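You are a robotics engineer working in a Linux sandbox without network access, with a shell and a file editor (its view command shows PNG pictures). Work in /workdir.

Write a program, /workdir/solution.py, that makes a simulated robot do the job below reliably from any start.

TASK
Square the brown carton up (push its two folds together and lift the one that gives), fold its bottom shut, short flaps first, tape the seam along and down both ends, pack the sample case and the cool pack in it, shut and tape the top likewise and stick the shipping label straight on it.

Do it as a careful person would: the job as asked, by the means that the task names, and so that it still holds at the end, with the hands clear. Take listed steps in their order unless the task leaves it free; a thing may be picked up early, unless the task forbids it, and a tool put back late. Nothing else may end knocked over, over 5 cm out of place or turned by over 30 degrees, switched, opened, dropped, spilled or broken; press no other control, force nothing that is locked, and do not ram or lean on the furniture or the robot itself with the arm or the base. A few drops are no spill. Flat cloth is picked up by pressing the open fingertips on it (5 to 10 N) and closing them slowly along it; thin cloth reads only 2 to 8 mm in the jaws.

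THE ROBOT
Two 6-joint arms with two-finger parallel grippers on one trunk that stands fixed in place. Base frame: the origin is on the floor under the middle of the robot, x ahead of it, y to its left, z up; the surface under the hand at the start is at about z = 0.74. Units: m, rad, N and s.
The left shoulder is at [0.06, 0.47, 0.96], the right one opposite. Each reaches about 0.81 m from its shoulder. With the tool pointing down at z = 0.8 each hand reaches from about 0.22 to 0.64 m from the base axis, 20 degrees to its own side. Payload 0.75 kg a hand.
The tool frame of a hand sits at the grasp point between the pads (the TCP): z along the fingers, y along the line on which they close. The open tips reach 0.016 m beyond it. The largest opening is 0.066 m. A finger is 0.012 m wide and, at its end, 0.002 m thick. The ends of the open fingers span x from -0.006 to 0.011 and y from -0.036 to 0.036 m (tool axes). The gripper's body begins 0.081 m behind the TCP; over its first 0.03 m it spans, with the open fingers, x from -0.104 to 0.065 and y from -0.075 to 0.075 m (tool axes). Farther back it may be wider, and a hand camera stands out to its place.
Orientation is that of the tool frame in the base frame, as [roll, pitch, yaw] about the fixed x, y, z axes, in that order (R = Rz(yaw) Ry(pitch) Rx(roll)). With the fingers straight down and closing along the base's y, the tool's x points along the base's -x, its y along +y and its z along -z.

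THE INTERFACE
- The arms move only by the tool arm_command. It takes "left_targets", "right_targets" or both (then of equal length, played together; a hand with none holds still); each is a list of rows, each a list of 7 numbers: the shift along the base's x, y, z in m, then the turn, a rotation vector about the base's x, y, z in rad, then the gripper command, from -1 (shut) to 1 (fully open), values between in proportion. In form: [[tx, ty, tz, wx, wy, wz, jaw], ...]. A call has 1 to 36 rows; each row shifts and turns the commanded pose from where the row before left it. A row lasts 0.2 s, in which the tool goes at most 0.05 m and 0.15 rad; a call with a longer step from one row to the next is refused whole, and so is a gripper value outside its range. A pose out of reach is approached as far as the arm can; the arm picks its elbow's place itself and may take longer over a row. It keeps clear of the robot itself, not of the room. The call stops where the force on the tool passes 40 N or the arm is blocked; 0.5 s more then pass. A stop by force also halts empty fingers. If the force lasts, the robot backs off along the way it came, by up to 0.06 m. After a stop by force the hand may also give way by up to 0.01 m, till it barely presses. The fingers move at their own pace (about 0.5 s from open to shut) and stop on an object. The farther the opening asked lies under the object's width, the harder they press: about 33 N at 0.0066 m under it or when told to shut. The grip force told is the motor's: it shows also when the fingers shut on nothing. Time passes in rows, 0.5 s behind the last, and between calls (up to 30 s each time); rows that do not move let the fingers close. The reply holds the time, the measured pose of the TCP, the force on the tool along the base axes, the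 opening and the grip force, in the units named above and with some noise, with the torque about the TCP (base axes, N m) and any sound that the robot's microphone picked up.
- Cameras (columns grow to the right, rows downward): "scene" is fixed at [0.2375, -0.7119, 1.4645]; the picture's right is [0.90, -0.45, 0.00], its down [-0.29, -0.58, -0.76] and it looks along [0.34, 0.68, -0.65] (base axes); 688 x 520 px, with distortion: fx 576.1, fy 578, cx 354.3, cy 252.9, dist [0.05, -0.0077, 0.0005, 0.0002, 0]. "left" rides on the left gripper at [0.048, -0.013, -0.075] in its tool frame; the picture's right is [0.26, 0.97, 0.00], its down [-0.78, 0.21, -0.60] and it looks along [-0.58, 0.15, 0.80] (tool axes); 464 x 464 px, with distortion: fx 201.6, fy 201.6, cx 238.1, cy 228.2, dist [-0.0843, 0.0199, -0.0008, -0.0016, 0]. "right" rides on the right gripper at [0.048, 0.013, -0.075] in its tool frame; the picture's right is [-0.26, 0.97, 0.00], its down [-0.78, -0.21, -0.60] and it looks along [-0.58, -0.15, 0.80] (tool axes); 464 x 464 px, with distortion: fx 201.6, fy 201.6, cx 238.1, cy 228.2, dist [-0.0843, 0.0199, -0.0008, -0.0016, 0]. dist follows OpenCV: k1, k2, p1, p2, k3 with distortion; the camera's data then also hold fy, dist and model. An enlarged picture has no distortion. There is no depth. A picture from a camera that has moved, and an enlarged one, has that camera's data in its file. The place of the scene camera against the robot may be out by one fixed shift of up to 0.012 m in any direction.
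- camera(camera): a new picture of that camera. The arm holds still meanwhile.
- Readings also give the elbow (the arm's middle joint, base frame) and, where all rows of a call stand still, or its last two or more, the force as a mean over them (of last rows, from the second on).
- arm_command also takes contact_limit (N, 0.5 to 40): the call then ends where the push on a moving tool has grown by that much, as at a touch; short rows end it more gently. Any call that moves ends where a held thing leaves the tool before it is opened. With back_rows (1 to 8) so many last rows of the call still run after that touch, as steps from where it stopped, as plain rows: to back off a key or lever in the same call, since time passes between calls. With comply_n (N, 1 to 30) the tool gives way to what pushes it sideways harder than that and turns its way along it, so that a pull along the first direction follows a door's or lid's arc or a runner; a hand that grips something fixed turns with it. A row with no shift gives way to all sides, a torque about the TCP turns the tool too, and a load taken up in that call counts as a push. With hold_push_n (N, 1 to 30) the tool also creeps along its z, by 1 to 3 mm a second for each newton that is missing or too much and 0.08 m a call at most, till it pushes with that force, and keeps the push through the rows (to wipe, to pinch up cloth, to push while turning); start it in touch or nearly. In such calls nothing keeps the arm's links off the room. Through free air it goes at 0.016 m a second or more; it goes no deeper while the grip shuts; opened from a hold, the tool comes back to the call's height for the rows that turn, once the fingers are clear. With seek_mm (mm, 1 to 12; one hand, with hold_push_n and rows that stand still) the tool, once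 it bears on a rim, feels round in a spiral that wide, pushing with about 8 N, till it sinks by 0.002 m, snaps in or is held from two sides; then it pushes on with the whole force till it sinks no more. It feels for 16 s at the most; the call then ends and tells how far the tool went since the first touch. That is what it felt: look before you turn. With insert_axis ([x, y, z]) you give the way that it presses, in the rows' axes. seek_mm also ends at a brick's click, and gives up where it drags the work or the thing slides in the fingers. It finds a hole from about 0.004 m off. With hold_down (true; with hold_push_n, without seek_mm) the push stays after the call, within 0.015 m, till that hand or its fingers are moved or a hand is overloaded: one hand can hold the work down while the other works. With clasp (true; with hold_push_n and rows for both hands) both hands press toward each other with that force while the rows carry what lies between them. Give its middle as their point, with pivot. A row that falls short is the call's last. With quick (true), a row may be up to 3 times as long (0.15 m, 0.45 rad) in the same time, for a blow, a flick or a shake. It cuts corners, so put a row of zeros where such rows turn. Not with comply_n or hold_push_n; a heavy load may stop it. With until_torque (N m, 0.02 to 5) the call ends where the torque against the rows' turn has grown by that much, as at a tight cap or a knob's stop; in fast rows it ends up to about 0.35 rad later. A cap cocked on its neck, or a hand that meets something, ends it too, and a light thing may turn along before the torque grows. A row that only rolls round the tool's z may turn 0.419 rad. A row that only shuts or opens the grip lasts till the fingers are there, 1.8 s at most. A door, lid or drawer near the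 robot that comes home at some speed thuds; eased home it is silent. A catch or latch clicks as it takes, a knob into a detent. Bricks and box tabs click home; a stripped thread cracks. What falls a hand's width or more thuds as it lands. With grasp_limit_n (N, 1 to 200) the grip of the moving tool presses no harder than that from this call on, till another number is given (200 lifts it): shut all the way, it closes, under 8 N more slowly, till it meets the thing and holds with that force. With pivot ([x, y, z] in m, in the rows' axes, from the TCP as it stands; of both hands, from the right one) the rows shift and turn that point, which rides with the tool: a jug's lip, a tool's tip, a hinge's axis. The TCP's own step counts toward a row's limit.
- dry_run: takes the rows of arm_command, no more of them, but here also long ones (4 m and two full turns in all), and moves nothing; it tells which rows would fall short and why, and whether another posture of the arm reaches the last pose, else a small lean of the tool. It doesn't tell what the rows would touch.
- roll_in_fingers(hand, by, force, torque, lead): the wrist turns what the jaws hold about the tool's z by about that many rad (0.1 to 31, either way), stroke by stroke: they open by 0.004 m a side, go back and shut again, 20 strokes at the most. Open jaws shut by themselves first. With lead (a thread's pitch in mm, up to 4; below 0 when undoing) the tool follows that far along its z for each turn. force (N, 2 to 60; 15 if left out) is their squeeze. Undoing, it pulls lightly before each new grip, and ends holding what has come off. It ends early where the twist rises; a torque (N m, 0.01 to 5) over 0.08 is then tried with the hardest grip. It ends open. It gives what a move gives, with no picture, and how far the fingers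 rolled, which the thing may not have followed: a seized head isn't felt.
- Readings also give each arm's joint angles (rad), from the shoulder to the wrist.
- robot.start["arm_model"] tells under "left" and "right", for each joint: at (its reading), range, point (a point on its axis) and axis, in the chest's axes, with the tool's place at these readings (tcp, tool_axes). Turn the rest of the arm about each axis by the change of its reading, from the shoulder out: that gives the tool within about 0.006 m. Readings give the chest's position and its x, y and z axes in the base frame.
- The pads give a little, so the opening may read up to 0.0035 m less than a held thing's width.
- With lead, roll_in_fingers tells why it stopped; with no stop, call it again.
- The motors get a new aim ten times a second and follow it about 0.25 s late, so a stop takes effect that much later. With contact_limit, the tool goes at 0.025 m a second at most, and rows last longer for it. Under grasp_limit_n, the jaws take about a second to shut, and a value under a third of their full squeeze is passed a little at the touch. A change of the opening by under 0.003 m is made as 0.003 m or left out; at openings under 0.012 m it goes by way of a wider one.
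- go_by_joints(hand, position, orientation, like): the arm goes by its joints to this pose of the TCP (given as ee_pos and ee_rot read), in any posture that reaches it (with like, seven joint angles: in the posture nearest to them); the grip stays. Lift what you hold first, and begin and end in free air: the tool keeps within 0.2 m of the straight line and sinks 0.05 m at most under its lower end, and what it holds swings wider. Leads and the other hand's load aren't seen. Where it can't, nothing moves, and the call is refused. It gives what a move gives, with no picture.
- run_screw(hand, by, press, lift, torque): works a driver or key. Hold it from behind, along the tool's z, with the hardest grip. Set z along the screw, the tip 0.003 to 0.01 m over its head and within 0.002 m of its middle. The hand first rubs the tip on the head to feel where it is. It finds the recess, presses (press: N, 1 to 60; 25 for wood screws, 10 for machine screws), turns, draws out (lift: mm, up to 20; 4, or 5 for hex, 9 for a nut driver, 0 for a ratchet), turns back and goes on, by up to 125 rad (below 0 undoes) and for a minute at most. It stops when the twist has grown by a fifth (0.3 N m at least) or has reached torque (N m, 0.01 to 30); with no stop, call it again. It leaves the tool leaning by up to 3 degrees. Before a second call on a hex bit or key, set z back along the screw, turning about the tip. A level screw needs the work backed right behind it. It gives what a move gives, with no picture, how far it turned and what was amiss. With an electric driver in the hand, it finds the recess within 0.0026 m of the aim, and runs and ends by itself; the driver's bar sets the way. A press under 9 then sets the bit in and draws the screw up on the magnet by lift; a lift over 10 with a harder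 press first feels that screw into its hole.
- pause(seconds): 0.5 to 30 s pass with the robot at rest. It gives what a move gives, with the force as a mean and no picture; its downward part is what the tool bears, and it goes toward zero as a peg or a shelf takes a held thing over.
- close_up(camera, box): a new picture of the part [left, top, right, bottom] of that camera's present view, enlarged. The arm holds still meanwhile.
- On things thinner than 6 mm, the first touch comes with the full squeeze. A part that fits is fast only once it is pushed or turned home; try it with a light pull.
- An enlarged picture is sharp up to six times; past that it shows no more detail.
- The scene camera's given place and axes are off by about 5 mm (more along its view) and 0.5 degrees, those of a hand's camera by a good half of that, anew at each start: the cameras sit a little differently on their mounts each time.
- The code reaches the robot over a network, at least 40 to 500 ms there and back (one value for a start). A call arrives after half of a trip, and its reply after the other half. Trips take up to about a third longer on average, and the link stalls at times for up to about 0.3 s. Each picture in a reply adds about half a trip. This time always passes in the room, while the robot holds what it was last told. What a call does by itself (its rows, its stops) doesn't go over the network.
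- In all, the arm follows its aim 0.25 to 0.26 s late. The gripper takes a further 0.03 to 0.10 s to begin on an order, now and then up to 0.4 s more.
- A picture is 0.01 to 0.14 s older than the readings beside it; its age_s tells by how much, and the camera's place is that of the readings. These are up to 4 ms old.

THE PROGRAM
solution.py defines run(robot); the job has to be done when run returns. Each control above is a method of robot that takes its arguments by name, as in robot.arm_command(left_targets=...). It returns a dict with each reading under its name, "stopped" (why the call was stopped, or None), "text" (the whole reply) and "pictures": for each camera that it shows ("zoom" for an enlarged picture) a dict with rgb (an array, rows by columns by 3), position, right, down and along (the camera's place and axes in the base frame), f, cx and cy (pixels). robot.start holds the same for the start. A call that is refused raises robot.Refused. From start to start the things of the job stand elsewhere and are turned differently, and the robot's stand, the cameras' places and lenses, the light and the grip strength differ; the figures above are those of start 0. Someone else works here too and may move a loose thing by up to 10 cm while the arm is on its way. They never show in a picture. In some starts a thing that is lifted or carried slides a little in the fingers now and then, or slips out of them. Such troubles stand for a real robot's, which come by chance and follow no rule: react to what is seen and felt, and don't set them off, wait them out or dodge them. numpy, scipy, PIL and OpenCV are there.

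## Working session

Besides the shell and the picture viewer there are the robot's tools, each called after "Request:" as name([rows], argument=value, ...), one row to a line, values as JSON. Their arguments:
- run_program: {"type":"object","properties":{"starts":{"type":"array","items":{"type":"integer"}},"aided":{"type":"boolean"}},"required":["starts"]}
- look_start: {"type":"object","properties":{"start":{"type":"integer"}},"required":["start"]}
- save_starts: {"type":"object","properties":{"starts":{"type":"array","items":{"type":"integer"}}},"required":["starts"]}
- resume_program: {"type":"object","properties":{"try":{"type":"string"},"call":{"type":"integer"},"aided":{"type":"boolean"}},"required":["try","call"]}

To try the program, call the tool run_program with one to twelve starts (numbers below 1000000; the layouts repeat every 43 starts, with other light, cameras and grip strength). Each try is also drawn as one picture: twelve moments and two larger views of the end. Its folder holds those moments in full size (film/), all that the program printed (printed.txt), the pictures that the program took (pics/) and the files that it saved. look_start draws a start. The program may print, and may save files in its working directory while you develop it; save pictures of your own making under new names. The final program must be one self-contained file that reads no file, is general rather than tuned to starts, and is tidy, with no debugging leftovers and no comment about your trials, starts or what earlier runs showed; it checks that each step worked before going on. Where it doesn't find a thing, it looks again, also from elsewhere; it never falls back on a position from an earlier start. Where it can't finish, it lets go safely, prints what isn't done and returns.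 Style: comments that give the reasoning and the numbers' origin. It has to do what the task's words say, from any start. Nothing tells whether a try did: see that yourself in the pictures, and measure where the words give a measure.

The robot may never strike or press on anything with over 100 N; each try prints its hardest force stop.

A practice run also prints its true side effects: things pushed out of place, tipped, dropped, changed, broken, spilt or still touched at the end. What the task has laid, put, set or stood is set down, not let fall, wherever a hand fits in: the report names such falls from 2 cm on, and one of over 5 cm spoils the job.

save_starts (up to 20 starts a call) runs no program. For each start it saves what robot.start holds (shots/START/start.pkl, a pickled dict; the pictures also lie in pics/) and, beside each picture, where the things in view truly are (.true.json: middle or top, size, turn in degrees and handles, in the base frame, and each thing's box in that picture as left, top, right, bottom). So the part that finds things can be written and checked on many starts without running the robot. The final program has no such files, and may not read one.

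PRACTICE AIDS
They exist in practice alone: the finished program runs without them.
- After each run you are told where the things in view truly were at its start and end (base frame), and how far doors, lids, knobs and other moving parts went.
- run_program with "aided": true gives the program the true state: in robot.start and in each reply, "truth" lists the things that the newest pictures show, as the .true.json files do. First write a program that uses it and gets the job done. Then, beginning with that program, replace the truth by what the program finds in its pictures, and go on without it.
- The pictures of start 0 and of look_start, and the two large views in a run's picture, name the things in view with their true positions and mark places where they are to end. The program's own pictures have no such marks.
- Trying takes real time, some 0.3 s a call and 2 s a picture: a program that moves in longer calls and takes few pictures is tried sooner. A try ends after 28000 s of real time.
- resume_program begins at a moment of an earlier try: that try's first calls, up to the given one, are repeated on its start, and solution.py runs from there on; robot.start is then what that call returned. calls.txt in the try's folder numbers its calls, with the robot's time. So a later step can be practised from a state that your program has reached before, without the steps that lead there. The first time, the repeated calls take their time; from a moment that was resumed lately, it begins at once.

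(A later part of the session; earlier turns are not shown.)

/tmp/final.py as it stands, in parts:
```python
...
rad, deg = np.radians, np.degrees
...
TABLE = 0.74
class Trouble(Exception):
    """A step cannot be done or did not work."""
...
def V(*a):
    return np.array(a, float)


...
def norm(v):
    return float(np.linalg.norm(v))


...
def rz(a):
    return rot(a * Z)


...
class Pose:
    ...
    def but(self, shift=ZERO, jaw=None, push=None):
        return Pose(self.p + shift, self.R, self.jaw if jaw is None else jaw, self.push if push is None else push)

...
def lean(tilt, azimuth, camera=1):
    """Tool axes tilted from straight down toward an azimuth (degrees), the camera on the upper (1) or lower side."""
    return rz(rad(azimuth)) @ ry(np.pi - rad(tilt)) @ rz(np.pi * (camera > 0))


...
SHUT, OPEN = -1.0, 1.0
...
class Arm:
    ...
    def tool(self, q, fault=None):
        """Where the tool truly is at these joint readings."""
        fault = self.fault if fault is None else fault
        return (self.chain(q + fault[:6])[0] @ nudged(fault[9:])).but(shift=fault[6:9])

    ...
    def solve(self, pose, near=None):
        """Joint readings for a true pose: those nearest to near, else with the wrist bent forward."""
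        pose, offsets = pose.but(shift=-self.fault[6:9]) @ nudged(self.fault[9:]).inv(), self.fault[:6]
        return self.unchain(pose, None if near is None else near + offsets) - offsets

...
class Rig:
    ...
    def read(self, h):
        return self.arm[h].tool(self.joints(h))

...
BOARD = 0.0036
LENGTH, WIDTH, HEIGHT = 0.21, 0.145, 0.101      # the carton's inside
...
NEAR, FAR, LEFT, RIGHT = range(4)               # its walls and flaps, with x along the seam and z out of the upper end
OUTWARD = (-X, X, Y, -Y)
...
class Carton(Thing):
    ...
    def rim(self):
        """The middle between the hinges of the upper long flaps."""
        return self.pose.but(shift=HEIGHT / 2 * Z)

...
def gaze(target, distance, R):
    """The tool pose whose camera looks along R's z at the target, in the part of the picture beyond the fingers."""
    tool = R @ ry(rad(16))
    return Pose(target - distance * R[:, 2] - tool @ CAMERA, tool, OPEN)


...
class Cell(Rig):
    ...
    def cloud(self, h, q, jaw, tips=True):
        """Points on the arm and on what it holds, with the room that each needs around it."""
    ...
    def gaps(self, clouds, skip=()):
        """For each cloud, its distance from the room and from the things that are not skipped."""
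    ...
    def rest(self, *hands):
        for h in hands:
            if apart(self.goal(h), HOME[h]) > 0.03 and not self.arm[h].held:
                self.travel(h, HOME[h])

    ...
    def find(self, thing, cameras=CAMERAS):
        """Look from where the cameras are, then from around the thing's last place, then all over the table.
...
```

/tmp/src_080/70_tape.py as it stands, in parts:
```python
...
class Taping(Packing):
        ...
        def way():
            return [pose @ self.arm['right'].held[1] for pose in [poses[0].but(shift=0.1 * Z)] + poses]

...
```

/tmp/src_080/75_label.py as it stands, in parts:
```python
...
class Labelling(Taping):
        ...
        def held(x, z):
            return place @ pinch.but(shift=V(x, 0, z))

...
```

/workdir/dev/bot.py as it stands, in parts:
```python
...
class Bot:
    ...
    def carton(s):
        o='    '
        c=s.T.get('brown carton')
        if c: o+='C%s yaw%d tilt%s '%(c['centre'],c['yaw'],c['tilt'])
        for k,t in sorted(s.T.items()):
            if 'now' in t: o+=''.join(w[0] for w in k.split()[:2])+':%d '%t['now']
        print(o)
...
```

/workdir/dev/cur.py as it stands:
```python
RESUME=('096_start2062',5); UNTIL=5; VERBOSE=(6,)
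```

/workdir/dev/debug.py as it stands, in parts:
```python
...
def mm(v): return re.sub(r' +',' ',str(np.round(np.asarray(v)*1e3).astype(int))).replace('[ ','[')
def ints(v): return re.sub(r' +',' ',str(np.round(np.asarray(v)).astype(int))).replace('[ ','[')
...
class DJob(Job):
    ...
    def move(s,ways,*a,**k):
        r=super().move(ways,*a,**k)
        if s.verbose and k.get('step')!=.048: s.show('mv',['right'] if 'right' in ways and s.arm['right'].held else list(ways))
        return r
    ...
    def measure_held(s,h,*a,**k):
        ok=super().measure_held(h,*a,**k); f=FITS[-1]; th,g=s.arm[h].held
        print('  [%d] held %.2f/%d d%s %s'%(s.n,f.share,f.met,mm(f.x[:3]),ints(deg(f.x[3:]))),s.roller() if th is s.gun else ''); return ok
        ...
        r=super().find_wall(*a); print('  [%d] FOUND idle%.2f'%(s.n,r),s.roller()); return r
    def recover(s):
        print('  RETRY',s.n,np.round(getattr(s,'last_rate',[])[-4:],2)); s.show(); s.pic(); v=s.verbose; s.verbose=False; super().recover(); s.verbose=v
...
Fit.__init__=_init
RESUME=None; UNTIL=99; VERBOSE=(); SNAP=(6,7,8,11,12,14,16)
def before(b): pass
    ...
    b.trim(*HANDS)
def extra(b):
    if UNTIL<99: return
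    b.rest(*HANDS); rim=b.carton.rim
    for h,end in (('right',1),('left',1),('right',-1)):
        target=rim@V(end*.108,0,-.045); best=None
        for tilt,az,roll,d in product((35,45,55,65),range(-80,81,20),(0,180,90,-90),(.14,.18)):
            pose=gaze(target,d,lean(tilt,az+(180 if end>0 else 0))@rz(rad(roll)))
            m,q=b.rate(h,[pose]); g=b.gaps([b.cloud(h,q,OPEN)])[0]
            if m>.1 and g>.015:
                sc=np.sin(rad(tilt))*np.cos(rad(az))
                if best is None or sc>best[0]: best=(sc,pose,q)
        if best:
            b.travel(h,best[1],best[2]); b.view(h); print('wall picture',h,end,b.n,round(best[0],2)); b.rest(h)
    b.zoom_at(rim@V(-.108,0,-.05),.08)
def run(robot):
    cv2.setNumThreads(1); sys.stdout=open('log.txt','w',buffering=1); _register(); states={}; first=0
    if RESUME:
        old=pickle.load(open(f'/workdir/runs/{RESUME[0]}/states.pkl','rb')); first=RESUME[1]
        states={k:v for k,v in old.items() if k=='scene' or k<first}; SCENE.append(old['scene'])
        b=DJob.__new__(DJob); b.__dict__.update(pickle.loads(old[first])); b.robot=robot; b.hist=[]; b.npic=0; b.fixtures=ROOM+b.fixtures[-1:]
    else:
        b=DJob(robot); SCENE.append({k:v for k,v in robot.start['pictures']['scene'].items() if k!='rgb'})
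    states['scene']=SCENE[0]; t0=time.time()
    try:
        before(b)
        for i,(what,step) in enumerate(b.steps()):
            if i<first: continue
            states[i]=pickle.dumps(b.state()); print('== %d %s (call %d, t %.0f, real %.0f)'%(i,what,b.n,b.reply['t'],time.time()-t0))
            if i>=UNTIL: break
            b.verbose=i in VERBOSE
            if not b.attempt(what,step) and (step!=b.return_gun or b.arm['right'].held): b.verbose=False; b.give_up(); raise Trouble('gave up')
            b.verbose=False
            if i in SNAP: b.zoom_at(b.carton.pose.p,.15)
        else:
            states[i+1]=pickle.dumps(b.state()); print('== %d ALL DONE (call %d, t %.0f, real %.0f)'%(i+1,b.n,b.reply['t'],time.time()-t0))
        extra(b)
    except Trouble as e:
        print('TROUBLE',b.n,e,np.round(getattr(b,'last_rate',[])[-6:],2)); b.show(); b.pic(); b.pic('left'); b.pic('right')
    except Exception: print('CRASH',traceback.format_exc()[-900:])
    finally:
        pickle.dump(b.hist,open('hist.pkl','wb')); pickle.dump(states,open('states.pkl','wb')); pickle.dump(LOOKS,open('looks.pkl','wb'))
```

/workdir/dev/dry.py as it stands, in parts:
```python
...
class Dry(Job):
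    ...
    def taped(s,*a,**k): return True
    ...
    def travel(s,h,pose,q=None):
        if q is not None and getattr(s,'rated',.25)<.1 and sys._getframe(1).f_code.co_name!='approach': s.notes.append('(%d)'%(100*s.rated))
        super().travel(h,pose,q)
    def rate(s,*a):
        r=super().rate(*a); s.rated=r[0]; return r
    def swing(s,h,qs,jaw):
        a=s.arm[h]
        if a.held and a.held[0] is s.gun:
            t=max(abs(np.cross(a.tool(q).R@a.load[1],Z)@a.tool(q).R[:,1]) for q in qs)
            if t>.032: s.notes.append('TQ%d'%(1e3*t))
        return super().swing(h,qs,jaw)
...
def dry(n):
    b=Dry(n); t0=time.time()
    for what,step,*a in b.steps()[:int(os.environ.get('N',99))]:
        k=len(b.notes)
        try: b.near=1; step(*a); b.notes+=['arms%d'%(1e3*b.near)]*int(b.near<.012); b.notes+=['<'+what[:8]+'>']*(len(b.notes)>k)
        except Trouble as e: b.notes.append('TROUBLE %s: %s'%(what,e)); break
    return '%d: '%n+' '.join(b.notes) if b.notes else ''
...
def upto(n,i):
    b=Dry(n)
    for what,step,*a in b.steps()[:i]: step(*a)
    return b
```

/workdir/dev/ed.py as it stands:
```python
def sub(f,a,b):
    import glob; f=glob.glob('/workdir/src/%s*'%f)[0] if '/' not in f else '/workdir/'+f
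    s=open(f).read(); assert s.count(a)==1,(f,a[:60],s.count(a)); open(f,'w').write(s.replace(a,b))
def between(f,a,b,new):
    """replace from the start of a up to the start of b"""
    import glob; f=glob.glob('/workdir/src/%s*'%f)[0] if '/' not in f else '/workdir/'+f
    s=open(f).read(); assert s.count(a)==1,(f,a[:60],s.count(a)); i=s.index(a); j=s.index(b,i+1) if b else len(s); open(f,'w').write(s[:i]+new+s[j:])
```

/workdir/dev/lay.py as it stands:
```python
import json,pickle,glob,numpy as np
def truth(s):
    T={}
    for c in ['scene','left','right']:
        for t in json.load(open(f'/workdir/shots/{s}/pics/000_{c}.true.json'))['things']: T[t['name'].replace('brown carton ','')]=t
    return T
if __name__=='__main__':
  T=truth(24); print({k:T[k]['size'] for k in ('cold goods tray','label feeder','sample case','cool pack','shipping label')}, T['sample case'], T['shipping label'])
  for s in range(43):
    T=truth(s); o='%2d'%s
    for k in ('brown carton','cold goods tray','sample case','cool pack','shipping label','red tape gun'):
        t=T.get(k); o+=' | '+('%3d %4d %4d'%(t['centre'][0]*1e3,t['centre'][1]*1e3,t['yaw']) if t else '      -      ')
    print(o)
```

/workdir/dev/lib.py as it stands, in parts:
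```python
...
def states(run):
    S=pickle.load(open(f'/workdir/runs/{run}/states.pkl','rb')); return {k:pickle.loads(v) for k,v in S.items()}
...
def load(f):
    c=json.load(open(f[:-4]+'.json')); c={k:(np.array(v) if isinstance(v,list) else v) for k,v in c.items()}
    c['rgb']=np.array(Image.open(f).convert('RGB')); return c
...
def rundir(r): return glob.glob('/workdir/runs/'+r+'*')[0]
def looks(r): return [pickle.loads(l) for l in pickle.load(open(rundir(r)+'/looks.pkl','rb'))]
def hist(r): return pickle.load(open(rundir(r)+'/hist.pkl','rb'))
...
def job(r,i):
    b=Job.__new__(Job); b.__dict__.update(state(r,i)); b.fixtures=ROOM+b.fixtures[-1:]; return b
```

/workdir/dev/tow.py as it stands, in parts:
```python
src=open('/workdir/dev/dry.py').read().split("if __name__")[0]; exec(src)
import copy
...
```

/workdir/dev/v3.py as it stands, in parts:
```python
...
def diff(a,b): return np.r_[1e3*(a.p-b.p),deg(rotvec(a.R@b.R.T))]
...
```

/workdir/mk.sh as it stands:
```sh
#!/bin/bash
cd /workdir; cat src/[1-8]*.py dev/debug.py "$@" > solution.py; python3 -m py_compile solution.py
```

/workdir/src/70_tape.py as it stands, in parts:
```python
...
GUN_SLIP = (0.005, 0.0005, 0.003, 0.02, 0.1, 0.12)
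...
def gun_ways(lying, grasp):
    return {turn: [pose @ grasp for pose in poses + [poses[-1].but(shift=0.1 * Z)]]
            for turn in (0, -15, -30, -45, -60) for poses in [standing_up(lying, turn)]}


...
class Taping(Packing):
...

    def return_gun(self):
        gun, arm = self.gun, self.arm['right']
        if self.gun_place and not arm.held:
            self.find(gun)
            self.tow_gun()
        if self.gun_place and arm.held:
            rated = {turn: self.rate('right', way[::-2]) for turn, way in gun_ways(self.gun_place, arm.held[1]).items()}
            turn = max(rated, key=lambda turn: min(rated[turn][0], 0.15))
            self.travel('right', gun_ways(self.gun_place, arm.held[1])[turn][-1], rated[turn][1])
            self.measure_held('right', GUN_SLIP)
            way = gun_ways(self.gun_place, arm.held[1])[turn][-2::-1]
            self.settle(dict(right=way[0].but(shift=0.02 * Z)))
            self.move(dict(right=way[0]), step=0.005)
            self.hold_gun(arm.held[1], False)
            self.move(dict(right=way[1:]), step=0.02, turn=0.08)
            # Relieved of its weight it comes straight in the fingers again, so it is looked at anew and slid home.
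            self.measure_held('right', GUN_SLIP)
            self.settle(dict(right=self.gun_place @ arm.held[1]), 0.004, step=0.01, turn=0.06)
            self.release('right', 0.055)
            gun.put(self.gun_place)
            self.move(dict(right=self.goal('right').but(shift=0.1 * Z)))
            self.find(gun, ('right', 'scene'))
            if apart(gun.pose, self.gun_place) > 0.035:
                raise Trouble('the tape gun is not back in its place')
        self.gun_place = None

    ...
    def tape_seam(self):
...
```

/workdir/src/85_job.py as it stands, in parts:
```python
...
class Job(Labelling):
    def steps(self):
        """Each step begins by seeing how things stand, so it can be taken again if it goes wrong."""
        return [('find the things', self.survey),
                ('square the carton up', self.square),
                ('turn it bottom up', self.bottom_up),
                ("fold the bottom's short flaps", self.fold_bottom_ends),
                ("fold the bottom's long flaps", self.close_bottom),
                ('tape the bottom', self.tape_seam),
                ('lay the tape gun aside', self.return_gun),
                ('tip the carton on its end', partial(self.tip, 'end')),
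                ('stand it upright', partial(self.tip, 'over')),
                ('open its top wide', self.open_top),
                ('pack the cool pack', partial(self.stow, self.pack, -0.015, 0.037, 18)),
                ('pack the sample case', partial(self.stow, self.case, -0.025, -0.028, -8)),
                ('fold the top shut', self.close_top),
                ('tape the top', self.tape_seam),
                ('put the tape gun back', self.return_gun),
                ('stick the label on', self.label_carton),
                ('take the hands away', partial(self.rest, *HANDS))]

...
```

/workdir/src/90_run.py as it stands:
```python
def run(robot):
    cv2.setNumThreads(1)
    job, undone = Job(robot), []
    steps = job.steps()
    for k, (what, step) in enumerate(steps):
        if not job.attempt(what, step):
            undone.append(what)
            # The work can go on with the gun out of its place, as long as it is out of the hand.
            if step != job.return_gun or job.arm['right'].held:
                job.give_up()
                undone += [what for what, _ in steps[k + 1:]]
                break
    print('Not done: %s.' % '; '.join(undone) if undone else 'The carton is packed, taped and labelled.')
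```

View /workdir/pics/s.png

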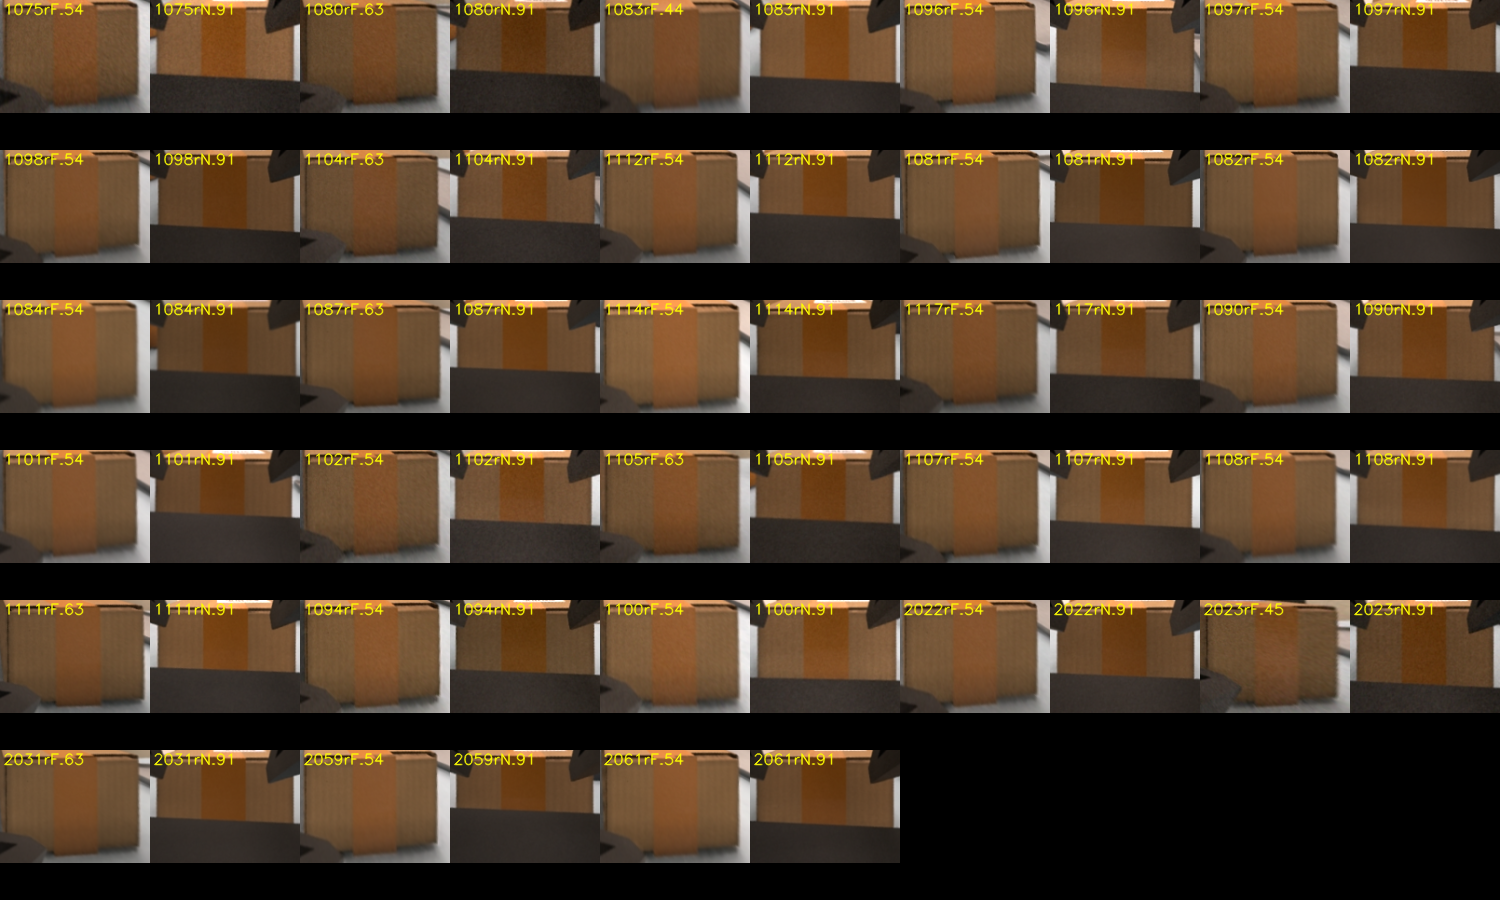

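```bash
cd /workdir; python3 - <<'EOF'
import pickle,numpy as np,cv2
np.set_printoptions(precision=2,suppress=True,linewidth=200)
D=pickle.load(open('/tmp/walls.pkl','rb'))
y=np.arange(-.08,.0801,.001); z=np.arange(.01,-.111,-.001)
for name,f in (('r/g',lambda p:np.log(p[...,0]/p[...,1])),('r/b',lambda p:np.log(p[...,0]/p[...,2]))):
  for e in (1,-1):
    M=[];N=[]
    for r,h,end,p in D:
        if end!=e: continue
        out=[];nul=[]
        for z0 in (-.012,-.02,-.028,-.036):
            m=abs(z-z0)<=.004; 
            c=lambda a,b:f(p[m][:,(y>=a)&(y<=b)].reshape(-1,3).mean(0)+.01)
            mid,l,rr=c(-.012,.012),c(-.05,-.035),c(.035,.05)
            out.append(mid-max(l,rr)); nul.append(abs(l-rr))
        M.append(out);N.append(nul)
    M,N=np.array(M),np.array(N); print(name,e,'min',M.min(0),'med',np.median(M,0),'| flank diff max',N.max(0),'med',np.median(N,0))
EOF
sed -n 150,295p src/20_motion.py
```

```text
r/g 1 min [0.14 0.14 0.14 0.14] med [0.15 0.15 0.15 0.15] | flank diff max [0.01 0.01 0.01 0.01] med [0. 0. 0. 0.]
r/g -1 min [0.22 0.22 0.2  0.2 ] med [0.24 0.23 0.22 0.21] | flank diff max [0.05 0.03 0.02 0.01] med [0.02 0.01 0.   0.  ]
r/b 1 min [0.27 0.27 0.26 0.26] med [0.32 0.32 0.31 0.3 ] | flank diff max [0.02 0.02 0.03 0.03] med [0.01 0.01 0.01 0.01]
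r/b -1 min [0.88 0.82 0.72 0.67] med [1.02 0.95 0.86 0.8 ] | flank diff max [0.13 0.09 0.03 0.03] med [0.04 0.02 0.01 0.  ]

    def twist(self, h):
        return V(*self.reply[h + '_wrist_torque']) @ self.raw(h).R[:, 2]

    def width(self, h):
        return self.reply[h + '_grip_width']

    def heard(self, sound):
        return bool(re.search('heard:.*' + sound, self.reply['text']))

    def goal(self, h):
        return self.arm[h].goal

    def move(self, ways, step=0.03, turn=0.11, **options):
        """Each hand goes through its list of poses, the hands in step with each other."""
        ways = {h: [w] if isinstance(w, Pose) else list(w) for h, w in ways.items()}
        paths = {h: [self.goal(h)] for h in ways}
        for i in range(max(map(len, ways.values()))):
            legs = {}
            for h, way in ways.items():
                a, b = paths[h][-1], way[min(i, len(way) - 1)]
                legs[h] = a, b if b.jaw is not None else b.but(jaw=a.jaw)
            rows = max(max(norm(b.p - a.p) / step, norm(rotvec(b.R @ a.R.T)) / turn, norm(b.push - a.push) / 3)
                       for a, b in legs.values())
            rows = max(1, int(np.ceil(rows - 1e-6)))
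            for h, (a, b) in legs.items():
                paths[h] += [a.toward(b, k / rows) for k in range(1, rows + 1)]
        plans = {h: self.plan(self.arm[h], path[1:]) for h, path in paths.items()}
        done, count = 0, len(next(iter(paths.values()))) - 1
        while done < count:
            reply = self.call('arm_command', **options,
                              **{h + '_targets': [s[0] for s in plan[done + 1:done + 37]] for h, plan in plans.items()})
            why = reply['stopped'] or ' '.join(line for line in reply['text'].split('\n') if 'out of reach' in line)
            row = re.search(r'row (\d+)', why)
            done = min(count, done + (int(row[1]) if row else 36))
            for h, plan in plans.items():
                arm = self.arm[h]
                _, arm.command, arm.goal, arm.q, arm.drag = plan[done]
            if 'measured one' in why:
                # Both commands have been reset to where the hands were, and the arms have sagged from there.
                for arm in self.arm.values():
                    arm.drag = -np.sign(arm.bend(arm.q, ZERO))
                self.trim(*HANDS)
            elif reply['stopped']:
                self.trim(*plans)
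            # Card that slides off a fingertip counts as a held thing lost, too.
            if 'left the tool' in why and not any(self.arm[h].held for h in ways):
                return self.move({h: path[done:] for h, path in paths.items()}, step, turn, **options)
            # A row that falls short ends the call, but a near miss does no harm.
            shortfalls = re.findall(r'short by ([\d.]+) m and ([\d.]+) rad', why)
            if reply['stopped'] or any(float(m) > 0.012 or float(a) > 0.1 for m, a in shortfalls):
                raise Trouble(why)

    @staticmethod
    def plan(arm, path):
        q, drag, command = arm.q, arm.drag, arm.command
        plan = [(None, command, arm.goal, q, drag)]
        for pose in path:
            before, q = q, arm.solve(pose, q)
            drag = np.clip(drag + (q - before) / 0.004, -1, 1)
            aim = arm.aim(q, drag, pose.push)
            shift, turn = aim.p - command.p, rotvec(aim.R @ command.R.T)
            shift *= min(1, 0.0499 / (norm(shift) + 1e-9))
            turn *= min(1, 0.1499 / (norm(turn) + 1e-9))
            command = Pose(command.p + shift, rot(turn) @ command.R)
            plan.append(([*map(float, shift), *map(float, turn), float(pose.jaw)], command, pose, q, drag))
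        return plan

    def trim(self, *hands):
        """Take the hand as being just where it was meant to be. Rows are relative, so the moves that follow
        make up for whatever it was off by."""
        for h in hands:
            arm = self.arm[h]
            arm.goal = self.read(h).but(jaw=arm.goal.jaw, push=ZERO)
            arm.q = arm.solve(arm.goal, self.joints(h))
            arm.command = arm.aim(arm.q, arm.drag, ZERO)

    def settle(self, targets, within=0.0015, **options):
        """Move through free air, and correct what the readings show to be left over."""
        self.move(targets, **options)
        ends = {h: w if isinstance(w, Pose) else w[-1] for h, w in targets.items()}
        for _ in range(2):
            off = {h: end for h, end in ends.items() if norm(self.read(h).p - end.p) > within}
            if not off:
                break
            self.trim(*off)
            self.move(off)

    def bear(self, ways, most, jam=0.022):
        """Follow paths against a load that is not well known: after each leg the hands push harder or less hard,
        by what they lag, up to most newtons on top of what was planned. Gives up where a hand lags as if jammed."""
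        extra = {h: ZERO for h in ways}
        for legs in zip(*ways.values()):
            self.move({h: leg.but(push=leg.push + extra[h]) for h, leg in zip(ways, legs)}, step=0.008)
            for h, leg in zip(ways, legs):
                arm = self.arm[h]
                lag = leg @ arm.point - self.read(h) @ arm.point
                if norm(lag) > jam:
                    raise Trouble('the %s hand is held up' % h)
                extra[h] = extra[h] + 0.6 * arm.stiffness() @ lag
                extra[h] *= min(1, most / (norm(extra[h]) + 1e-9))

    def ease(self, h, pose):
        """Go where the way should be free, in legs so short that running into something presses only lightly."""
        start = self.goal(h)
        self.bear({h: dense([start, pose], int(norm(pose.p - start.p) / 0.012) + 1)[1:]}, 0, jam=0.008)
        self.settle({h: pose})

    def feel(self, poses):
        """Come down on what lies within a centimetre of where each pose expects it, and tell how much higher it lies.
        The force is too uncertain to show a light touch, but the fingertips no longer follow."""
        heights, sinking = {h: np.inf for h in poses}, list(poses)
        for z in np.arange(0.006, -0.015, -0.0025):
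            self.move({h: poses[h].but(shift=z * Z) for h in sinking}, step=0.004)
            before, heights = heights, {h: (self.read(h) @ (TIP * Z) - poses[h] @ (TIP * Z))[2] for h in poses}
            sinking = [h for h in sinking if before[h] - heights[h] > 0.0005 or heights[h] < z + 0.001]
            if not sinking:
                return heights
        raise Trouble('the %s hand does not come down on anything' % sinking[0])

    def swing(self, h, qs, jaw):
        """Go through free air by a close series of joint angles. Rows cannot take the wrist through its straight
        position, so the robot's own joint move is used for that stretch."""
        arm, way = self.arm[h], []
        for q in qs:
            if abs(q[4]) < 0.2 and q is not qs[-1]:
                continue
            if q[4] * (way[-1] if way else arm.q)[4] > 0:
                way.append(q)
                continue
            if way:
                self.move({h: [arm.tool(w).but(jaw=jaw) for w in way]}, step=0.048, turn=0.145)
            raw, way = arm.chain(q)[0], []
            self.call('go_by_joints', hand=h, position=raw.p.tolist(), like=np.insert(q, 2, 0).tolist(),
                      orientation=Rotation.from_matrix(raw.R).as_euler('xyz').tolist())
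            arm.q, arm.command, arm.goal, arm.drag = q, raw, arm.tool(q).but(jaw=arm.goal.jaw), np.zeros(6)
        self.move({h: [arm.tool(w).but(jaw=jaw) for w in way or [arm.q]]}, step=0.048, turn=0.145)

    def grip(self, h, jaw, most=200):
        """A row that only moves the fingers lasts until they are there."""
        self.move({h: self.goal(h).but(jaw=jaw)}, grasp_limit_n=most)

    def pause(self, seconds):
        self.call('pause', seconds=seconds)
```

```bash
cd /workdir; for f in runs/0[7-9]*/log.txt; do awk -v R=$(echo $f | cut -d/ -f2) '/^== /{st=$2} /STOP.*left the tool/ && st!=3{printf "%s step%s %s %s %s %s| ", R, st, $2, $5,$6,$7}' $f; done; echo; ls -d runs/0[89]*/ | wc -l; cat rs.sh; python3 - <<'EOF'
import json,glob
d=json.load(open(glob.glob('/workdir/shots/24/pics/*scene.true.json')[0])) if glob.glob('/workdir/shots/24/pics/*scene.true.json') else None
for f in glob.glob('/workdir/shots/*/pics/*.true.json')[:40]:
    d=json.load(open(f)); d=d if isinstance(d,list) else d.get('things',d)
    g=[t for t in d if isinstance(t,dict) and 'gun' in t['name']]
    if g: print(g[0]); break
EOF
```

```text
082_start1024 step6 346 row 18 (right| 082_start1052 step10 483 row 3 (right| 084_start1088 step13 714 row 14 (right| 085_start1089 step10 401 row 7 (left| 085_start1096 step5 388 row 2 (right| 086_start1096 step5 285 row 8 (right| 092_start1075 step11 463 row 1 (left| 096_start2024 step6 314 row 17 (right| 096_start2062 step5 196 row 1 (right| 
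74
#!/bin/bash
# rs.sh run step until [verbose steps]: build for a resume and print the call number
cd /workdir; R=$(basename runs/$1*); echo "RESUME=('$R',$2); UNTIL=$3; VERBOSE=($4,)" | sed 's/(,)/()/' > dev/cur.py; ./mk.sh dev/cur.py $5
grep -h "^== $2 " runs/$R/log.txt | tail -1; echo $R
{'name': 'red tape gun', 'centre': [0.441, -0.492, 0.769], 'size': [0.307, 0.125, 0.058], 'yaw': 16.0, 'tilt': 0, 'foot_top_z': [0.74, 0.798], 'handles': [[0.356, -0.534, 0.769]], 'box': [469, 401, 578, 525]}
```

```bash
cd /workdir; cat > /tmp/a.py <<'EOF'
exec(open('/workdir/dev/lib.py').read())
for r,n in (('082_start1024',346),('096_start2024',314),('084_start1088',714),('096_start2062',196)):
    H={m:(name,k,rep) for m,name,k,rep in hist(r)}
    name,k,rep=H[n]; rows=np.array(k['right_targets']); prev=max(m for m in H if m<n and H[m][0]=='arm_command')
    print(r,'rows',len(rows),'step mm',(np.linalg.norm(rows[:,:3],axis=1)*1e3).round()[[0,len(rows)//2,-1]],'turn',np.linalg.norm(rows[:,3:6],axis=1).round(2)[[0,len(rows)//2,-1]],'from',H[prev][2]['right_ee_pos'],'w',H[prev][2]['right_grip_width'],H[prev][2]['right_gripper_force'],'to',rep['right_ee_pos'],'w',rep['right_grip_width'],rep['right_gripper_force'],'goal',(np.array(H[prev][2]['right_ee_pos'])+rows[:,:3].sum(0)).round(3))
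    print('   ',[l[:150] for l in rep['text'].split('\n') if 'heard' in l or 'stopped' in l],'F',rep['right_contact_force'])
    L=[l for l in looks(r) if l['n']>n][:6]
    print('   ',[(l['n'],l['T']['red tape gun']['centre'],l['T']['red tape gun']['yaw'],l['T']['red tape gun']['tilt']) for l in L[-1:]])
EOF
python3 /tmp/a.py
```

```text
082_start1024 rows 21 step mm [24. 29. 25.] turn [0.07 0.03 0.01] from [0.1727, -0.1084, 1.1713] w 0.022 33.0 to [0.4129, -0.4199, 1.0257] w 0.0 24.1 goal [ 0.41 -0.46  0.95]
    ['heard: thud', 'stopped in row 18 (right hand): the held thing left the tool; the commanded pose is now the measured one'] F [0.0, 0.2, -0.9]
    [(366, [0.216, -0.126, 1.147], 2.0, 93)]
096_start2024 rows 18 step mm [27. 33. 39.] turn [0.06 0.03 0.02] from [0.179, -0.112, 1.1954] w 0.0258 24.0 to [0.4679, -0.4304, 1.0381] w 0.0 17.4 goal [ 0.47 -0.48  1.01]
    ['heard: thud', 'stopped in row 17 (right hand): the held thing left the tool; the commanded pose is now the measured one'] F [0.5, -0.4, 0.0]
    [(340, [0.667, -0.194, 0.769], -90.0, 0)]
084_start1088 rows 19 step mm [ 1. 11.  9.] turn [0.   0.08 0.08] from [0.3882, -0.5298, 0.7607] w 0.0218 23.9 to [0.4459, -0.5387, 0.8871] w 0.0 17.3 goal [ 0.47 -0.56  0.92]
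    ['stopped in row 14 (right hand): the held thing left the tool; the commanded pose is now the measured one'] F [0.8, -0.8, -0.7]
    [(733, [0.475, -0.502, 0.769], -33.0, 0)]
096_start2062 rows 2 step mm [30. 20. 20.] turn [0.04 0.   0.  ] from [0.4425, -0.4943, 0.9036] w 0.008 0.1 to [0.4427, -0.4942, 0.904] w 0.0 25.6 goal [ 0.44 -0.49  0.95]
    ['stopped in row 1 (right hand): the held thing left the tool; the commanded pose is now the measured one'] F [0.5, 0.3, 0.9]
    [(224, [0.63, -0.492, 0.769], -96.0, 0)]
```

```bash
cd /workdir; cat dev/dry.py | head -70; cat > /tmp/a.py <<'EOF'
exec(open('/workdir/dev/lib.py').read())
import collections
runs=[d.split('/')[-2] for d in sorted(glob.glob('/workdir/runs/09[56]*/states.pkl'))]
for r in runs:
  S=pickle.load(open(rundir(r)+'/states.pkl','rb'))
  for st in (7,15):
    if st not in S: continue
    b=job(r,st); rim=b.carton.rim; o=''
    for end in (1,-1):
        ok=[]
        for tilt,az,roll,d in product((45,35),(40,55) if end>0 else (0,25),(0,180,90,-90),(.14,)):
            pose=gaze(rim@V(end*.108,0,-.03),d,lean(tilt,180-az if end>0 else az)@rz(rad(roll)))
            m,q=b.rate('right',[pose]); g=b.gaps([b.cloud('right',q,OPEN)])[0]
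            if m>.1 and g>.015: ok.append('%d/%d/%d'%(tilt,az,roll))
        o+=' '.join(ok)+' || '
    print(r[-4:],st,o)
EOF
python3 /tmp/a.py 2>&1 | cut -c1-250 | head -14
```

```text
"""planning check without physics: python3 dev/dry.py [layouts]"""
exec(open('/workdir/dev/lib.py').read())
import traceback,os
KNOWN={4:{'brown carton':dict(centre=[.477,-.159],yaw=-106),'red tape gun':dict(centre=[.538,-.477],yaw=-17)},10:{'brown carton':dict(centre=[.45,-.08],yaw=-100)},13:{'red tape gun':dict(centre=[.439,-.53],yaw=-22)},17:{'red tape gun':dict(centre=[.491,-.506],yaw=-14)}}
try: KNOWN.update(pickle.load(open('/workdir/dev/known.pkl','rb')))
except FileNotFoundError: pass
EDGES=pickle.load(open("/workdir/dev/edges.pkl","rb"))
class Robot:
    class Refused(Exception): pass
    def __init__(s,st): s.start=st
class Dry(Job):
    def __init__(s,n):
        super().__init__(Robot(shot(n))); T={**truth(n),**KNOWN.get(n,{})}; c=T['brown carton']; s.layout=n; s.notes=[]; s.calls=0; s.flips=0
        T.setdefault('red tape gun',dict(centre=[c['centre'][0]+.04,c['centre'][1]-.372],yaw=0))
        for th,k in ((s.carton,'brown carton'),(s.gun,'red tape gun'),(s.label,'shipping label'),(s.case,'sample case'),(s.pack,'cool pack')):
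            th.x[:3]=*T[k]['centre'][:2],rad(T[k]['yaw']+90*(th is s.label)); th.seen=True
        if os.environ.get('SEED'):
            g=np.random.default_rng(int(os.environ['SEED'])*100+n); common=g.uniform(-.007,.007,2)
            for th in s.things: th.x[:3]+=np.r_[common+g.uniform(-.003,.003,2),g.uniform(-.015,.015)]
    def call(s,name,**k): s.calls+=1; s.flips+=name=='go_by_joints'; return dict(stopped=None,text='')
    def joints(s,h): return s.arm[h].q if s.arm[h].q is not None else super().joints(h)
    def read(s,h):
        T=s.arm[h].tool(s.arm[h].q); f=sys._getframe(2)
        if h=='right' and f.f_code.co_name=='meet_fold' and f.f_locals.get('x',1)<-.004: return T.but(shift=s.carton.spot.R@X*.006)
        return T
    def width(s,h): return .022 if getattr(s,'last',None) is s.gun else .051
    def heard(s,x): return True
    def twist(s,h):
        x=(s.carton.rim.inv()@(s.goal(h)@s.arm[h].point))[0]-s.bias[0]
        return 0 if abs(x)>WALL else -np.sign(x)*(1 if s.goal(h).push.any() else .2)
    def check_grip(s,*a): pass
    def view(s,name): s.calls+=1; return s
    def measure(s,*a,**k): return True
    def measure_held(s,*a,**k): return True
    def see_label(s,e,*a): return None if e.p[0]>.5 else e
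    def taped(s,*a,**k): return True
    def survey(s):
        s.rest(*HANDS); s.edge=EDGES[s.layout]; s.furnish()
    def travel(s,h,pose,q=None):
        if q is not None and getattr(s,'rated',.25)<.1 and sys._getframe(1).f_code.co_name!='approach': s.notes.append('(%d)'%(100*s.rated))
        super().travel(h,pose,q)
    def rate(s,*a):
        r=super().rate(*a); s.rated=r[0]; return r
    def swing(s,h,qs,jaw):
        a=s.arm[h]
        if a.held and a.held[0] is s.gun:
            t=max(abs(np.cross(a.tool(q).R@a.load[1],Z)@a.tool(q).R[:,1]) for q in qs)
            if t>.032: s.notes.append('TQ%d'%(1e3*t))
        return super().swing(h,qs,jaw)
    def drag(s,spot,x): s.notes.append('drag%s%d'%((1e3*(spot.p-s.carton.spot.p)[:2]).round(),deg(spot.yaw-s.carton.spot.yaw))); super().drag(spot,x)
    def move(s,ways,**k):
        super().move(ways,**k); g=s.gap_to_partner('left',[s.cloud('left',s.arm['left'].q,s.goal('left').jaw)])[0]
        s.near=min(getattr(s,'near',1),g)
    def feel(s,poses,*a): s.move(poses); return {h:0. for h in poses}
    def approach(s,thing,origin,cameras=CAMERAS,bend=None,**o):
        s.last=thing
        try: c=super().approach(thing,origin,cameras,bend,**o)
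        except Trouble:
            s.notes.append('!'+' '.join('%.2f'%max(s.rate(h,[origin()@p for p in w],[thing],bend)[0] for w in o[h].values()) for h in o)); raise
        m=[100*s.rate(h,[origin()@p for p in o[h][k]],[thing],bend)[0] for h,k in c.items()]
        if min(m)<7.5: s.notes.append('/'.join('%d'%x for x in m))
        return c
def dry(n):
    b=Dry(n); t0=time.time()
    for what,step,*a in b.steps()[:int(os.environ.get('N',99))]:
        k=len(b.notes)
        try: b.near=1; step(*a); b.notes+=['arms%d'%(1e3*b.near)]*int(b.near<.012); b.notes+=['<'+what[:8]+'>']*(len(b.notes)>k)
        except Trouble as e: b.notes.append('TROUBLE %s: %s'%(what,e)); break
    return '%d: '%n+' '.join(b.notes) if b.notes else ''
if __name__=='__main__':
1090 7 45/40/90 35/40/90 || 45/0/0 45/0/90 45/0/-90 45/25/0 45/25/90 35/0/0 35/0/90 35/0/-90 35/25/90 35/25/-90 || 
1090 15 45/40/90 35/40/90 || 35/0/90 35/0/-90 35/25/90 || 
1094 7 45/40/90 35/40/90 || 45/0/0 45/0/90 45/0/-90 45/25/0 45/25/90 35/0/0 35/0/90 35/0/-90 35/25/90 35/25/-90 || 
1100 7 45/40/90 35/40/90 || 45/0/0 45/0/90 45/0/-90 45/25/0 45/25/90 35/0/0 35/0/90 35/0/-90 35/25/90 35/25/-90 || 
1101 7 45/40/90 35/40/90 || 45/0/0 45/0/90 45/0/-90 45/25/0 45/25/90 35/0/0 35/0/90 35/0/-90 35/25/90 35/25/-90 || 
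1101 15 45/40/90 45/55/90 35/40/90 || 35/0/90 35/0/-90 35/25/90 || 
1102 7 45/40/90 35/40/90 || 45/0/0 45/0/90 45/0/-90 45/25/0 45/25/90 35/0/0 35/0/90 35/0/-90 35/25/90 35/25/-90 || 
1102 15 45/40/90 45/55/90 35/40/90 || 35/0/90 35/0/-90 35/25/90 || 
1105 7 45/40/90 35/40/90 || 45/0/0 45/0/180 45/0/90 45/0/-90 45/25/0 45/25/90 35/0/0 35/0/90 35/0/-90 35/25/0 35/25/90 35/25/-90 || 
1105 15 45/40/90 45/55/90 35/40/90 || 35/0/90 35/0/-90 35/25/90 || 
1107 7 45/40/90 35/40/90 || 45/0/0 45/0/90 45/0/-90 45/25/0 45/25/90 35/0/0 35/0/90 35/0/-90 35/25/90 35/25/-90 || 
1107 15 45/40/90 45/55/90 35/40/90 || 35/0/90 35/0/-90 35/25/90 || 
1108 7 45/40/90 35/40/90 || 45/0/0 45/0/90 45/0/-90 45/25/0 45/25/90 35/0/0 35/0/90 35/0/-90 35/25/90 35/25/-90 || 
1108 15 45/40/90 45/55/90 35/40/90 || 35/0/90 35/0/-90 35/25/90 || 
```

```bash
cd /workdir; python3 - <<'EOF'
exec(open('/workdir/dev/ed.py').read())
sub('70','''    def return_gun(self):
        gun, arm = self.gun, self.arm['right']
''','''    def carry_low(self, end):
        """The deeper the gun falls, the farther it rolls. So it comes down as close beside the carton as there is room,
        and goes the rest of the way just over the table."""
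        beside = (self.carton.pose.p + V(0.04, -0.16, 0) - end @ self.arm['right'].point) * V(1, 1, 0)
        for share in (1, 0.8, 0.6, 0.3, 0):
            start = end.but(shift=share * beside)
            margin, q = self.rate('right', [start, end])
            if margin > 0.1 and self.gaps([self.cloud('right', q, SHUT)]) > 0.018:
                break
        self.travel('right', start, q)
        self.move(dict(right=end))

    def return_gun(self):
        gun, arm = self.gun, self.arm['right']
''')
sub('70','''            rated = {turn: self.rate('right', way[::-2]) for turn, way in gun_ways(self.gun_place, arm.held[1]).items()}
            turn = max(rated, key=lambda turn: min(rated[turn][0], 0.15))
            self.travel('right', gun_ways(self.gun_place, arm.held[1])[turn][-1], rated[turn][1])
            self.measure_held('right', GUN_SLIP)
''','''            self.measure_held('right', GUN_SLIP)
            ways = gun_ways(self.gun_place, arm.held[1])
            turn = max(ways, key=lambda turn: min(self.rate('right', ways[turn][::-2])[0], 0.15))
            self.carry_low(ways[turn][-2].but(shift=0.04 * Z))
            self.measure_held('right', GUN_SLIP)
''')
s=open('/workdir/src/70_tape.py').read().rstrip('\n')+'''

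    def lacks_tape(self, wall):
        """Look at the upper 4 cm of a short wall, in four bands. On tape, log(R/G) is 0.14 or more above that of the card
        on both sides of it; the card itself varies by 0.05 at most."""
        rim, end = self.carton.rim, OUTWARD[wall][0]
        middle = V(end * (LENGTH / 2 + BOARD), 0, -0.024)
        for distance, tilt, azimuth, roll in product((0.14, 0.2), (40, 30), (140, 125) if wall == FAR else (0, 25), (90, -90, 0)):
            pose = gaze(rim @ middle, distance, lean(tilt, azimuth) @ rz(rad(roll)))
            margin, q = self.rate('right', [pose])
            if margin > 0.1 and self.gaps([self.cloud('right', q, OPEN)]) > 0.015:
                break
        else:
            raise Trouble('the hand has no room to look at the end wall')
        self.travel('right', pose, q)
        view = self.view('right')
        spots = V(*[(0, y + dy, z + dz) for z, y, dy, dz in product(
            (0.012, 0.004, -0.004, -0.012), (-0.044, 0, 0.044), np.linspace(-0.008, 0.008, 9), np.linspace(-0.003, 0.003, 5))])
        u, v = np.clip(view.project(rim @ (middle + spots))[0], 0, view.size - 1).astype(int).T
        R, G, B = view.rgb[v, u].reshape(4, 3, -1, 3).mean(2).T
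        tint, on_carton = np.log(R / G), (np.log(R / B) > 0.45).all(0)
        return (on_carton & (tint[1] - tint[::2].max(0) < 0.07)).any()

    def check_tape(self):
        """If an end wall has stayed bare, the seam is taped once more."""
        if self.arm['right'].held:
            self.return_gun()
        for mended in (False, True):
            self.find(self.carton, ('scene', 'left'))
            bare = self.lacks_tape(FAR) or self.lacks_tape(NEAR)
            self.rest('right')
            if not bare:
                return
            if not mended:
                self.tape_seam()
                self.return_gun()
        raise Trouble('an end wall is bare')


'''
open('/workdir/src/70_tape.py','w').write(s)
sub('85',"""                ('lay the tape gun aside', self.return_gun),
""","""                ('lay the tape gun aside', self.return_gun),
                ("see that the bottom's tape goes down both ends", self.check_tape),
""")
sub('85',"""                ('put the tape gun back', self.return_gun),
""","""                ('put the tape gun back', self.return_gun),
                ("see that the top's tape goes down both ends", self.check_tape),
""")
sub('90',"""            # The work can go on with the gun out of its place, as long as it is out of the hand.
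            if step != job.return_gun or job.arm['right'].held:""","""            # The work can go on with the gun out of its place or the tape in doubt, as long as the hand is free.
            if step not in (job.return_gun, job.check_tape) or job.arm['right'].held:""")
EOF
tail -c 200 src/65_packing.py | cat -A | tail -4; head -3 src/75_label.py
sed -i "s/(step!=b.return_gun or/(step not in(b.return_gun,b.check_tape) or/; s/SNAP=(6,7,8,11,12,14,16)/SNAP=(6,8,9,12,13,15,18)/" dev/debug.py
python3 - <<'EOF'
s=open('/workdir/dev/debug.py').read()
a=s.index('def extra(b):'); b=s.index('def run(robot):')
s=s[:a]+'def extra(b): pass\n'+s[b:]
s=s.replace("    def recover(s):","""    def lacks_tape(s,wall):
        r=super().lacks_tape(wall); print('  [%d] END'%s.n,'NF'[wall],'BARE' if r else 'taped'); return r
    def recover(s):""")
open('/workdir/dev/debug.py','w').write(s)
s=open('/workdir/dev/dry.py').read()
s=s.replace("    def taped(s,*a,**k): return True\n","""    size=V(464,464); rgb=np.ones((464,464,3))
    def project(s,p): return np.zeros((len(p),2)),None
    def carry_low(s,end):
        s.track=[]; super().carry_low(end); T=np.array(s.track); del s.track
        if os.environ.get('LOW'): s.notes.append('high%d rest%d'%(1e2*np.linalg.norm(np.diff(T,axis=0),axis=1).sum(),1e2*norm(T[-1]-end@s.arm['right'].point)))
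""").replace("        return super().swing(h,qs,jaw)","        if hasattr(s,'track'): s.track+=[a.tool(q)@a.point for q in [a.q]+qs]\n        return super().swing(h,qs,jaw)")
open('/workdir/dev/dry.py','w').write(s)
EOF
tail -8 dev/dry.py; time LOW=1 OMP_NUM_THREADS=1 python3 dev/dry.py 0 2 4 11 13 17 20 24 | sed 's/drag[^ ]* *[^ ]*\][-0-9]* //g' | cut -c1-250
```

```text
                raise Trouble('the %s is not seen in the carton' % item.name)$
        self.things.remove(item)$
$
$
# ---------------------------------------------------------------- the label

LABEL_CORNER = V(-0.049, 0.038, 0)
        g=[]
        for K,half in boxes:
            d=np.abs((P-K.p)@K.R)-half; d=np.linalg.norm(np.maximum(d,0),axis=1)+np.minimum(d.max(1),0)-r; g.append((d.min(),d.argmin()))
        print(np.round(p.p,3),np.round(q,2),[(names[k],int(1e3*g[k][0]),int(g[k][1])) for k in np.argsort([x[0] for x in g])[:2]])
def upto(n,i):
    b=Dry(n)
    for what,step,*a in b.steps()[:i]: step(*a)
    return b
0: drag[ 4. 40.]0 <square t> arms-1 <tape the> high41 rest24 <lay the > (5) <pack the> (4) arms-1 <tape the> high41 rest24 <put the > arms-1 <stick th>
2: <square t> arms-1 <tape the> high41 rest31 <lay the > (4) arms-1 <tape the> high40 rest32 <put the > arms-1 <stick th>
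4: <square t> arms-1 <tape the> high48 rest29 <lay the > (4) arms-1 <tape the> high40 rest37 <put the > arms-1 <stick th>
11: drag[ 20. -20.]0 <square t> arms-1 <tape the> high41 rest24 <lay the > (5) <pack the> (4) arms-1 <tape the> high41 rest24 <put the > arms-1 <stick th>
13: <square t> arms-1 <tape the> high48 rest30 <lay the > (5) <pack the> (4) arms-1 <tape the> high40 rest38 <put the > arms-1 <stick th>
17: drag[ 8. 60.]0 <square t> arms-1 <tape the> high48 rest29 <lay the > (5) <pack the> (4) arms-1 <tape the> high40 rest37 <put the > arms-1 <stick th>
20: 3/25 <square t> arms-1 <tape the> high42 rest24 <lay the > (5) <pack the> (4) arms-1 <tape the> high41 rest24 <put the > arms-1 <stick th>
24: 18/7 <square t> arms-1 <tape the> high41 rest22 <lay the > (5) <pack the> (4) arms-1 <tape the> high41 rest22 <put the > arms-1 <stick th>
real	1m46.664s
user	3m12.630s
sys	0m0.623s
```

```bash
cd /workdir; cat > /tmp/a.py <<'EOF'
import sys; sys.argv=['x']
s=open('/workdir/dev/dry.py').read(); a=s.index("if __name__=='__main__':"); b=s.index('def upto')
exec(s[:a].replace("; del s.track","; print((T[::2]*1e3).round().astype(int).tolist()); del s.track")+s[b:])
b=upto(13,7)
b=upto(0,16)
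EOF
OMP_NUM_THREADS=1 python3 /tmp/a.py
```

```text
[[238, -130, 990], [292, -157, 985], [341, -193, 978], [382, -236, 971], [415, -285, 963], [439, -339, 953], [449, -367, 932], [448, -367, 899], [449, -367, 865], [449, -367, 832], [448, -367, 799]]
[[238, -130, 990], [289, -148, 988], [335, -174, 983], [374, -208, 975], [404, -248, 963], [425, -295, 949], [426, -295, 915], [426, -295, 882], [425, -295, 849], [426, -295, 815]]
[[235, -127, 919], [280, -139, 932], [324, -161, 942], [363, -193, 948], [398, -235, 950], [425, -287, 949], [426, -287, 915], [426, -287, 882], [425, -287, 849], [426, -287, 815]]
```

```bash
cd /workdir; python3 - <<'EOF'
exec(open('/workdir/dev/ed.py').read())
sub('70','''        for share in (1, 0.8, 0.6, 0.3, 0):
            start = end.but(shift=share * beside)
            margin, q = self.rate('right', [start, end])
            if margin > 0.1 and self.gaps([self.cloud('right', q, SHUT)]) > 0.018:
                break
        self.travel('right', start, q)
        self.move(dict(right=end))
''','''        for share in (1, 0.8, 0.6, 0.3, 0):
            low = end.but(shift=share * beside)
            way = [low.but(shift=(self.carton.rim.p[2] - TABLE) * Z), low, end]
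            margin, q = self.rate('right', way)
            if margin > 0.1 and self.gaps([self.cloud('right', self.arm['right'].solve(low, q), SHUT)]) > 0.018:
                break
        self.travel('right', way[0], q)
        self.move(dict(right=way[1:]), step=0.04)
''')
EOF
OMP_NUM_THREADS=1 python3 /tmp/a.py; cat mk.sh fail.sh
```

```text
[[238, -130, 990], [291, -156, 990], [339, -191, 988], [380, -234, 986], [414, -283, 981], [439, -338, 976]]
[[238, -130, 990], [288, -146, 994], [333, -171, 995], [372, -204, 991], [403, -246, 983], [425, -295, 973]]
[[235, -127, 919], [283, -143, 921], [327, -167, 920], [366, -200, 916], [399, -240, 910], [425, -287, 901]]
#!/bin/bash
cd /workdir; cat src/[1-8]*.py dev/debug.py "$@" > solution.py; python3 -m py_compile solution.py
#!/bin/bash
# fail.sh RUN : overview of mishaps
for r in runs/$1*; do echo "# ${r:5} $(grep -E '^== ' $r/log.txt | tail -1 | cut -c1-60)"; awk '/^==/{s=$2} /Could|CRASH|STOP|MOVED|thud|TROUBLE|JUMP/{print " ",s,$0}' $r/log.txt | uniq | cut -c1-${2:-130} | head -${3:-14}; done
```

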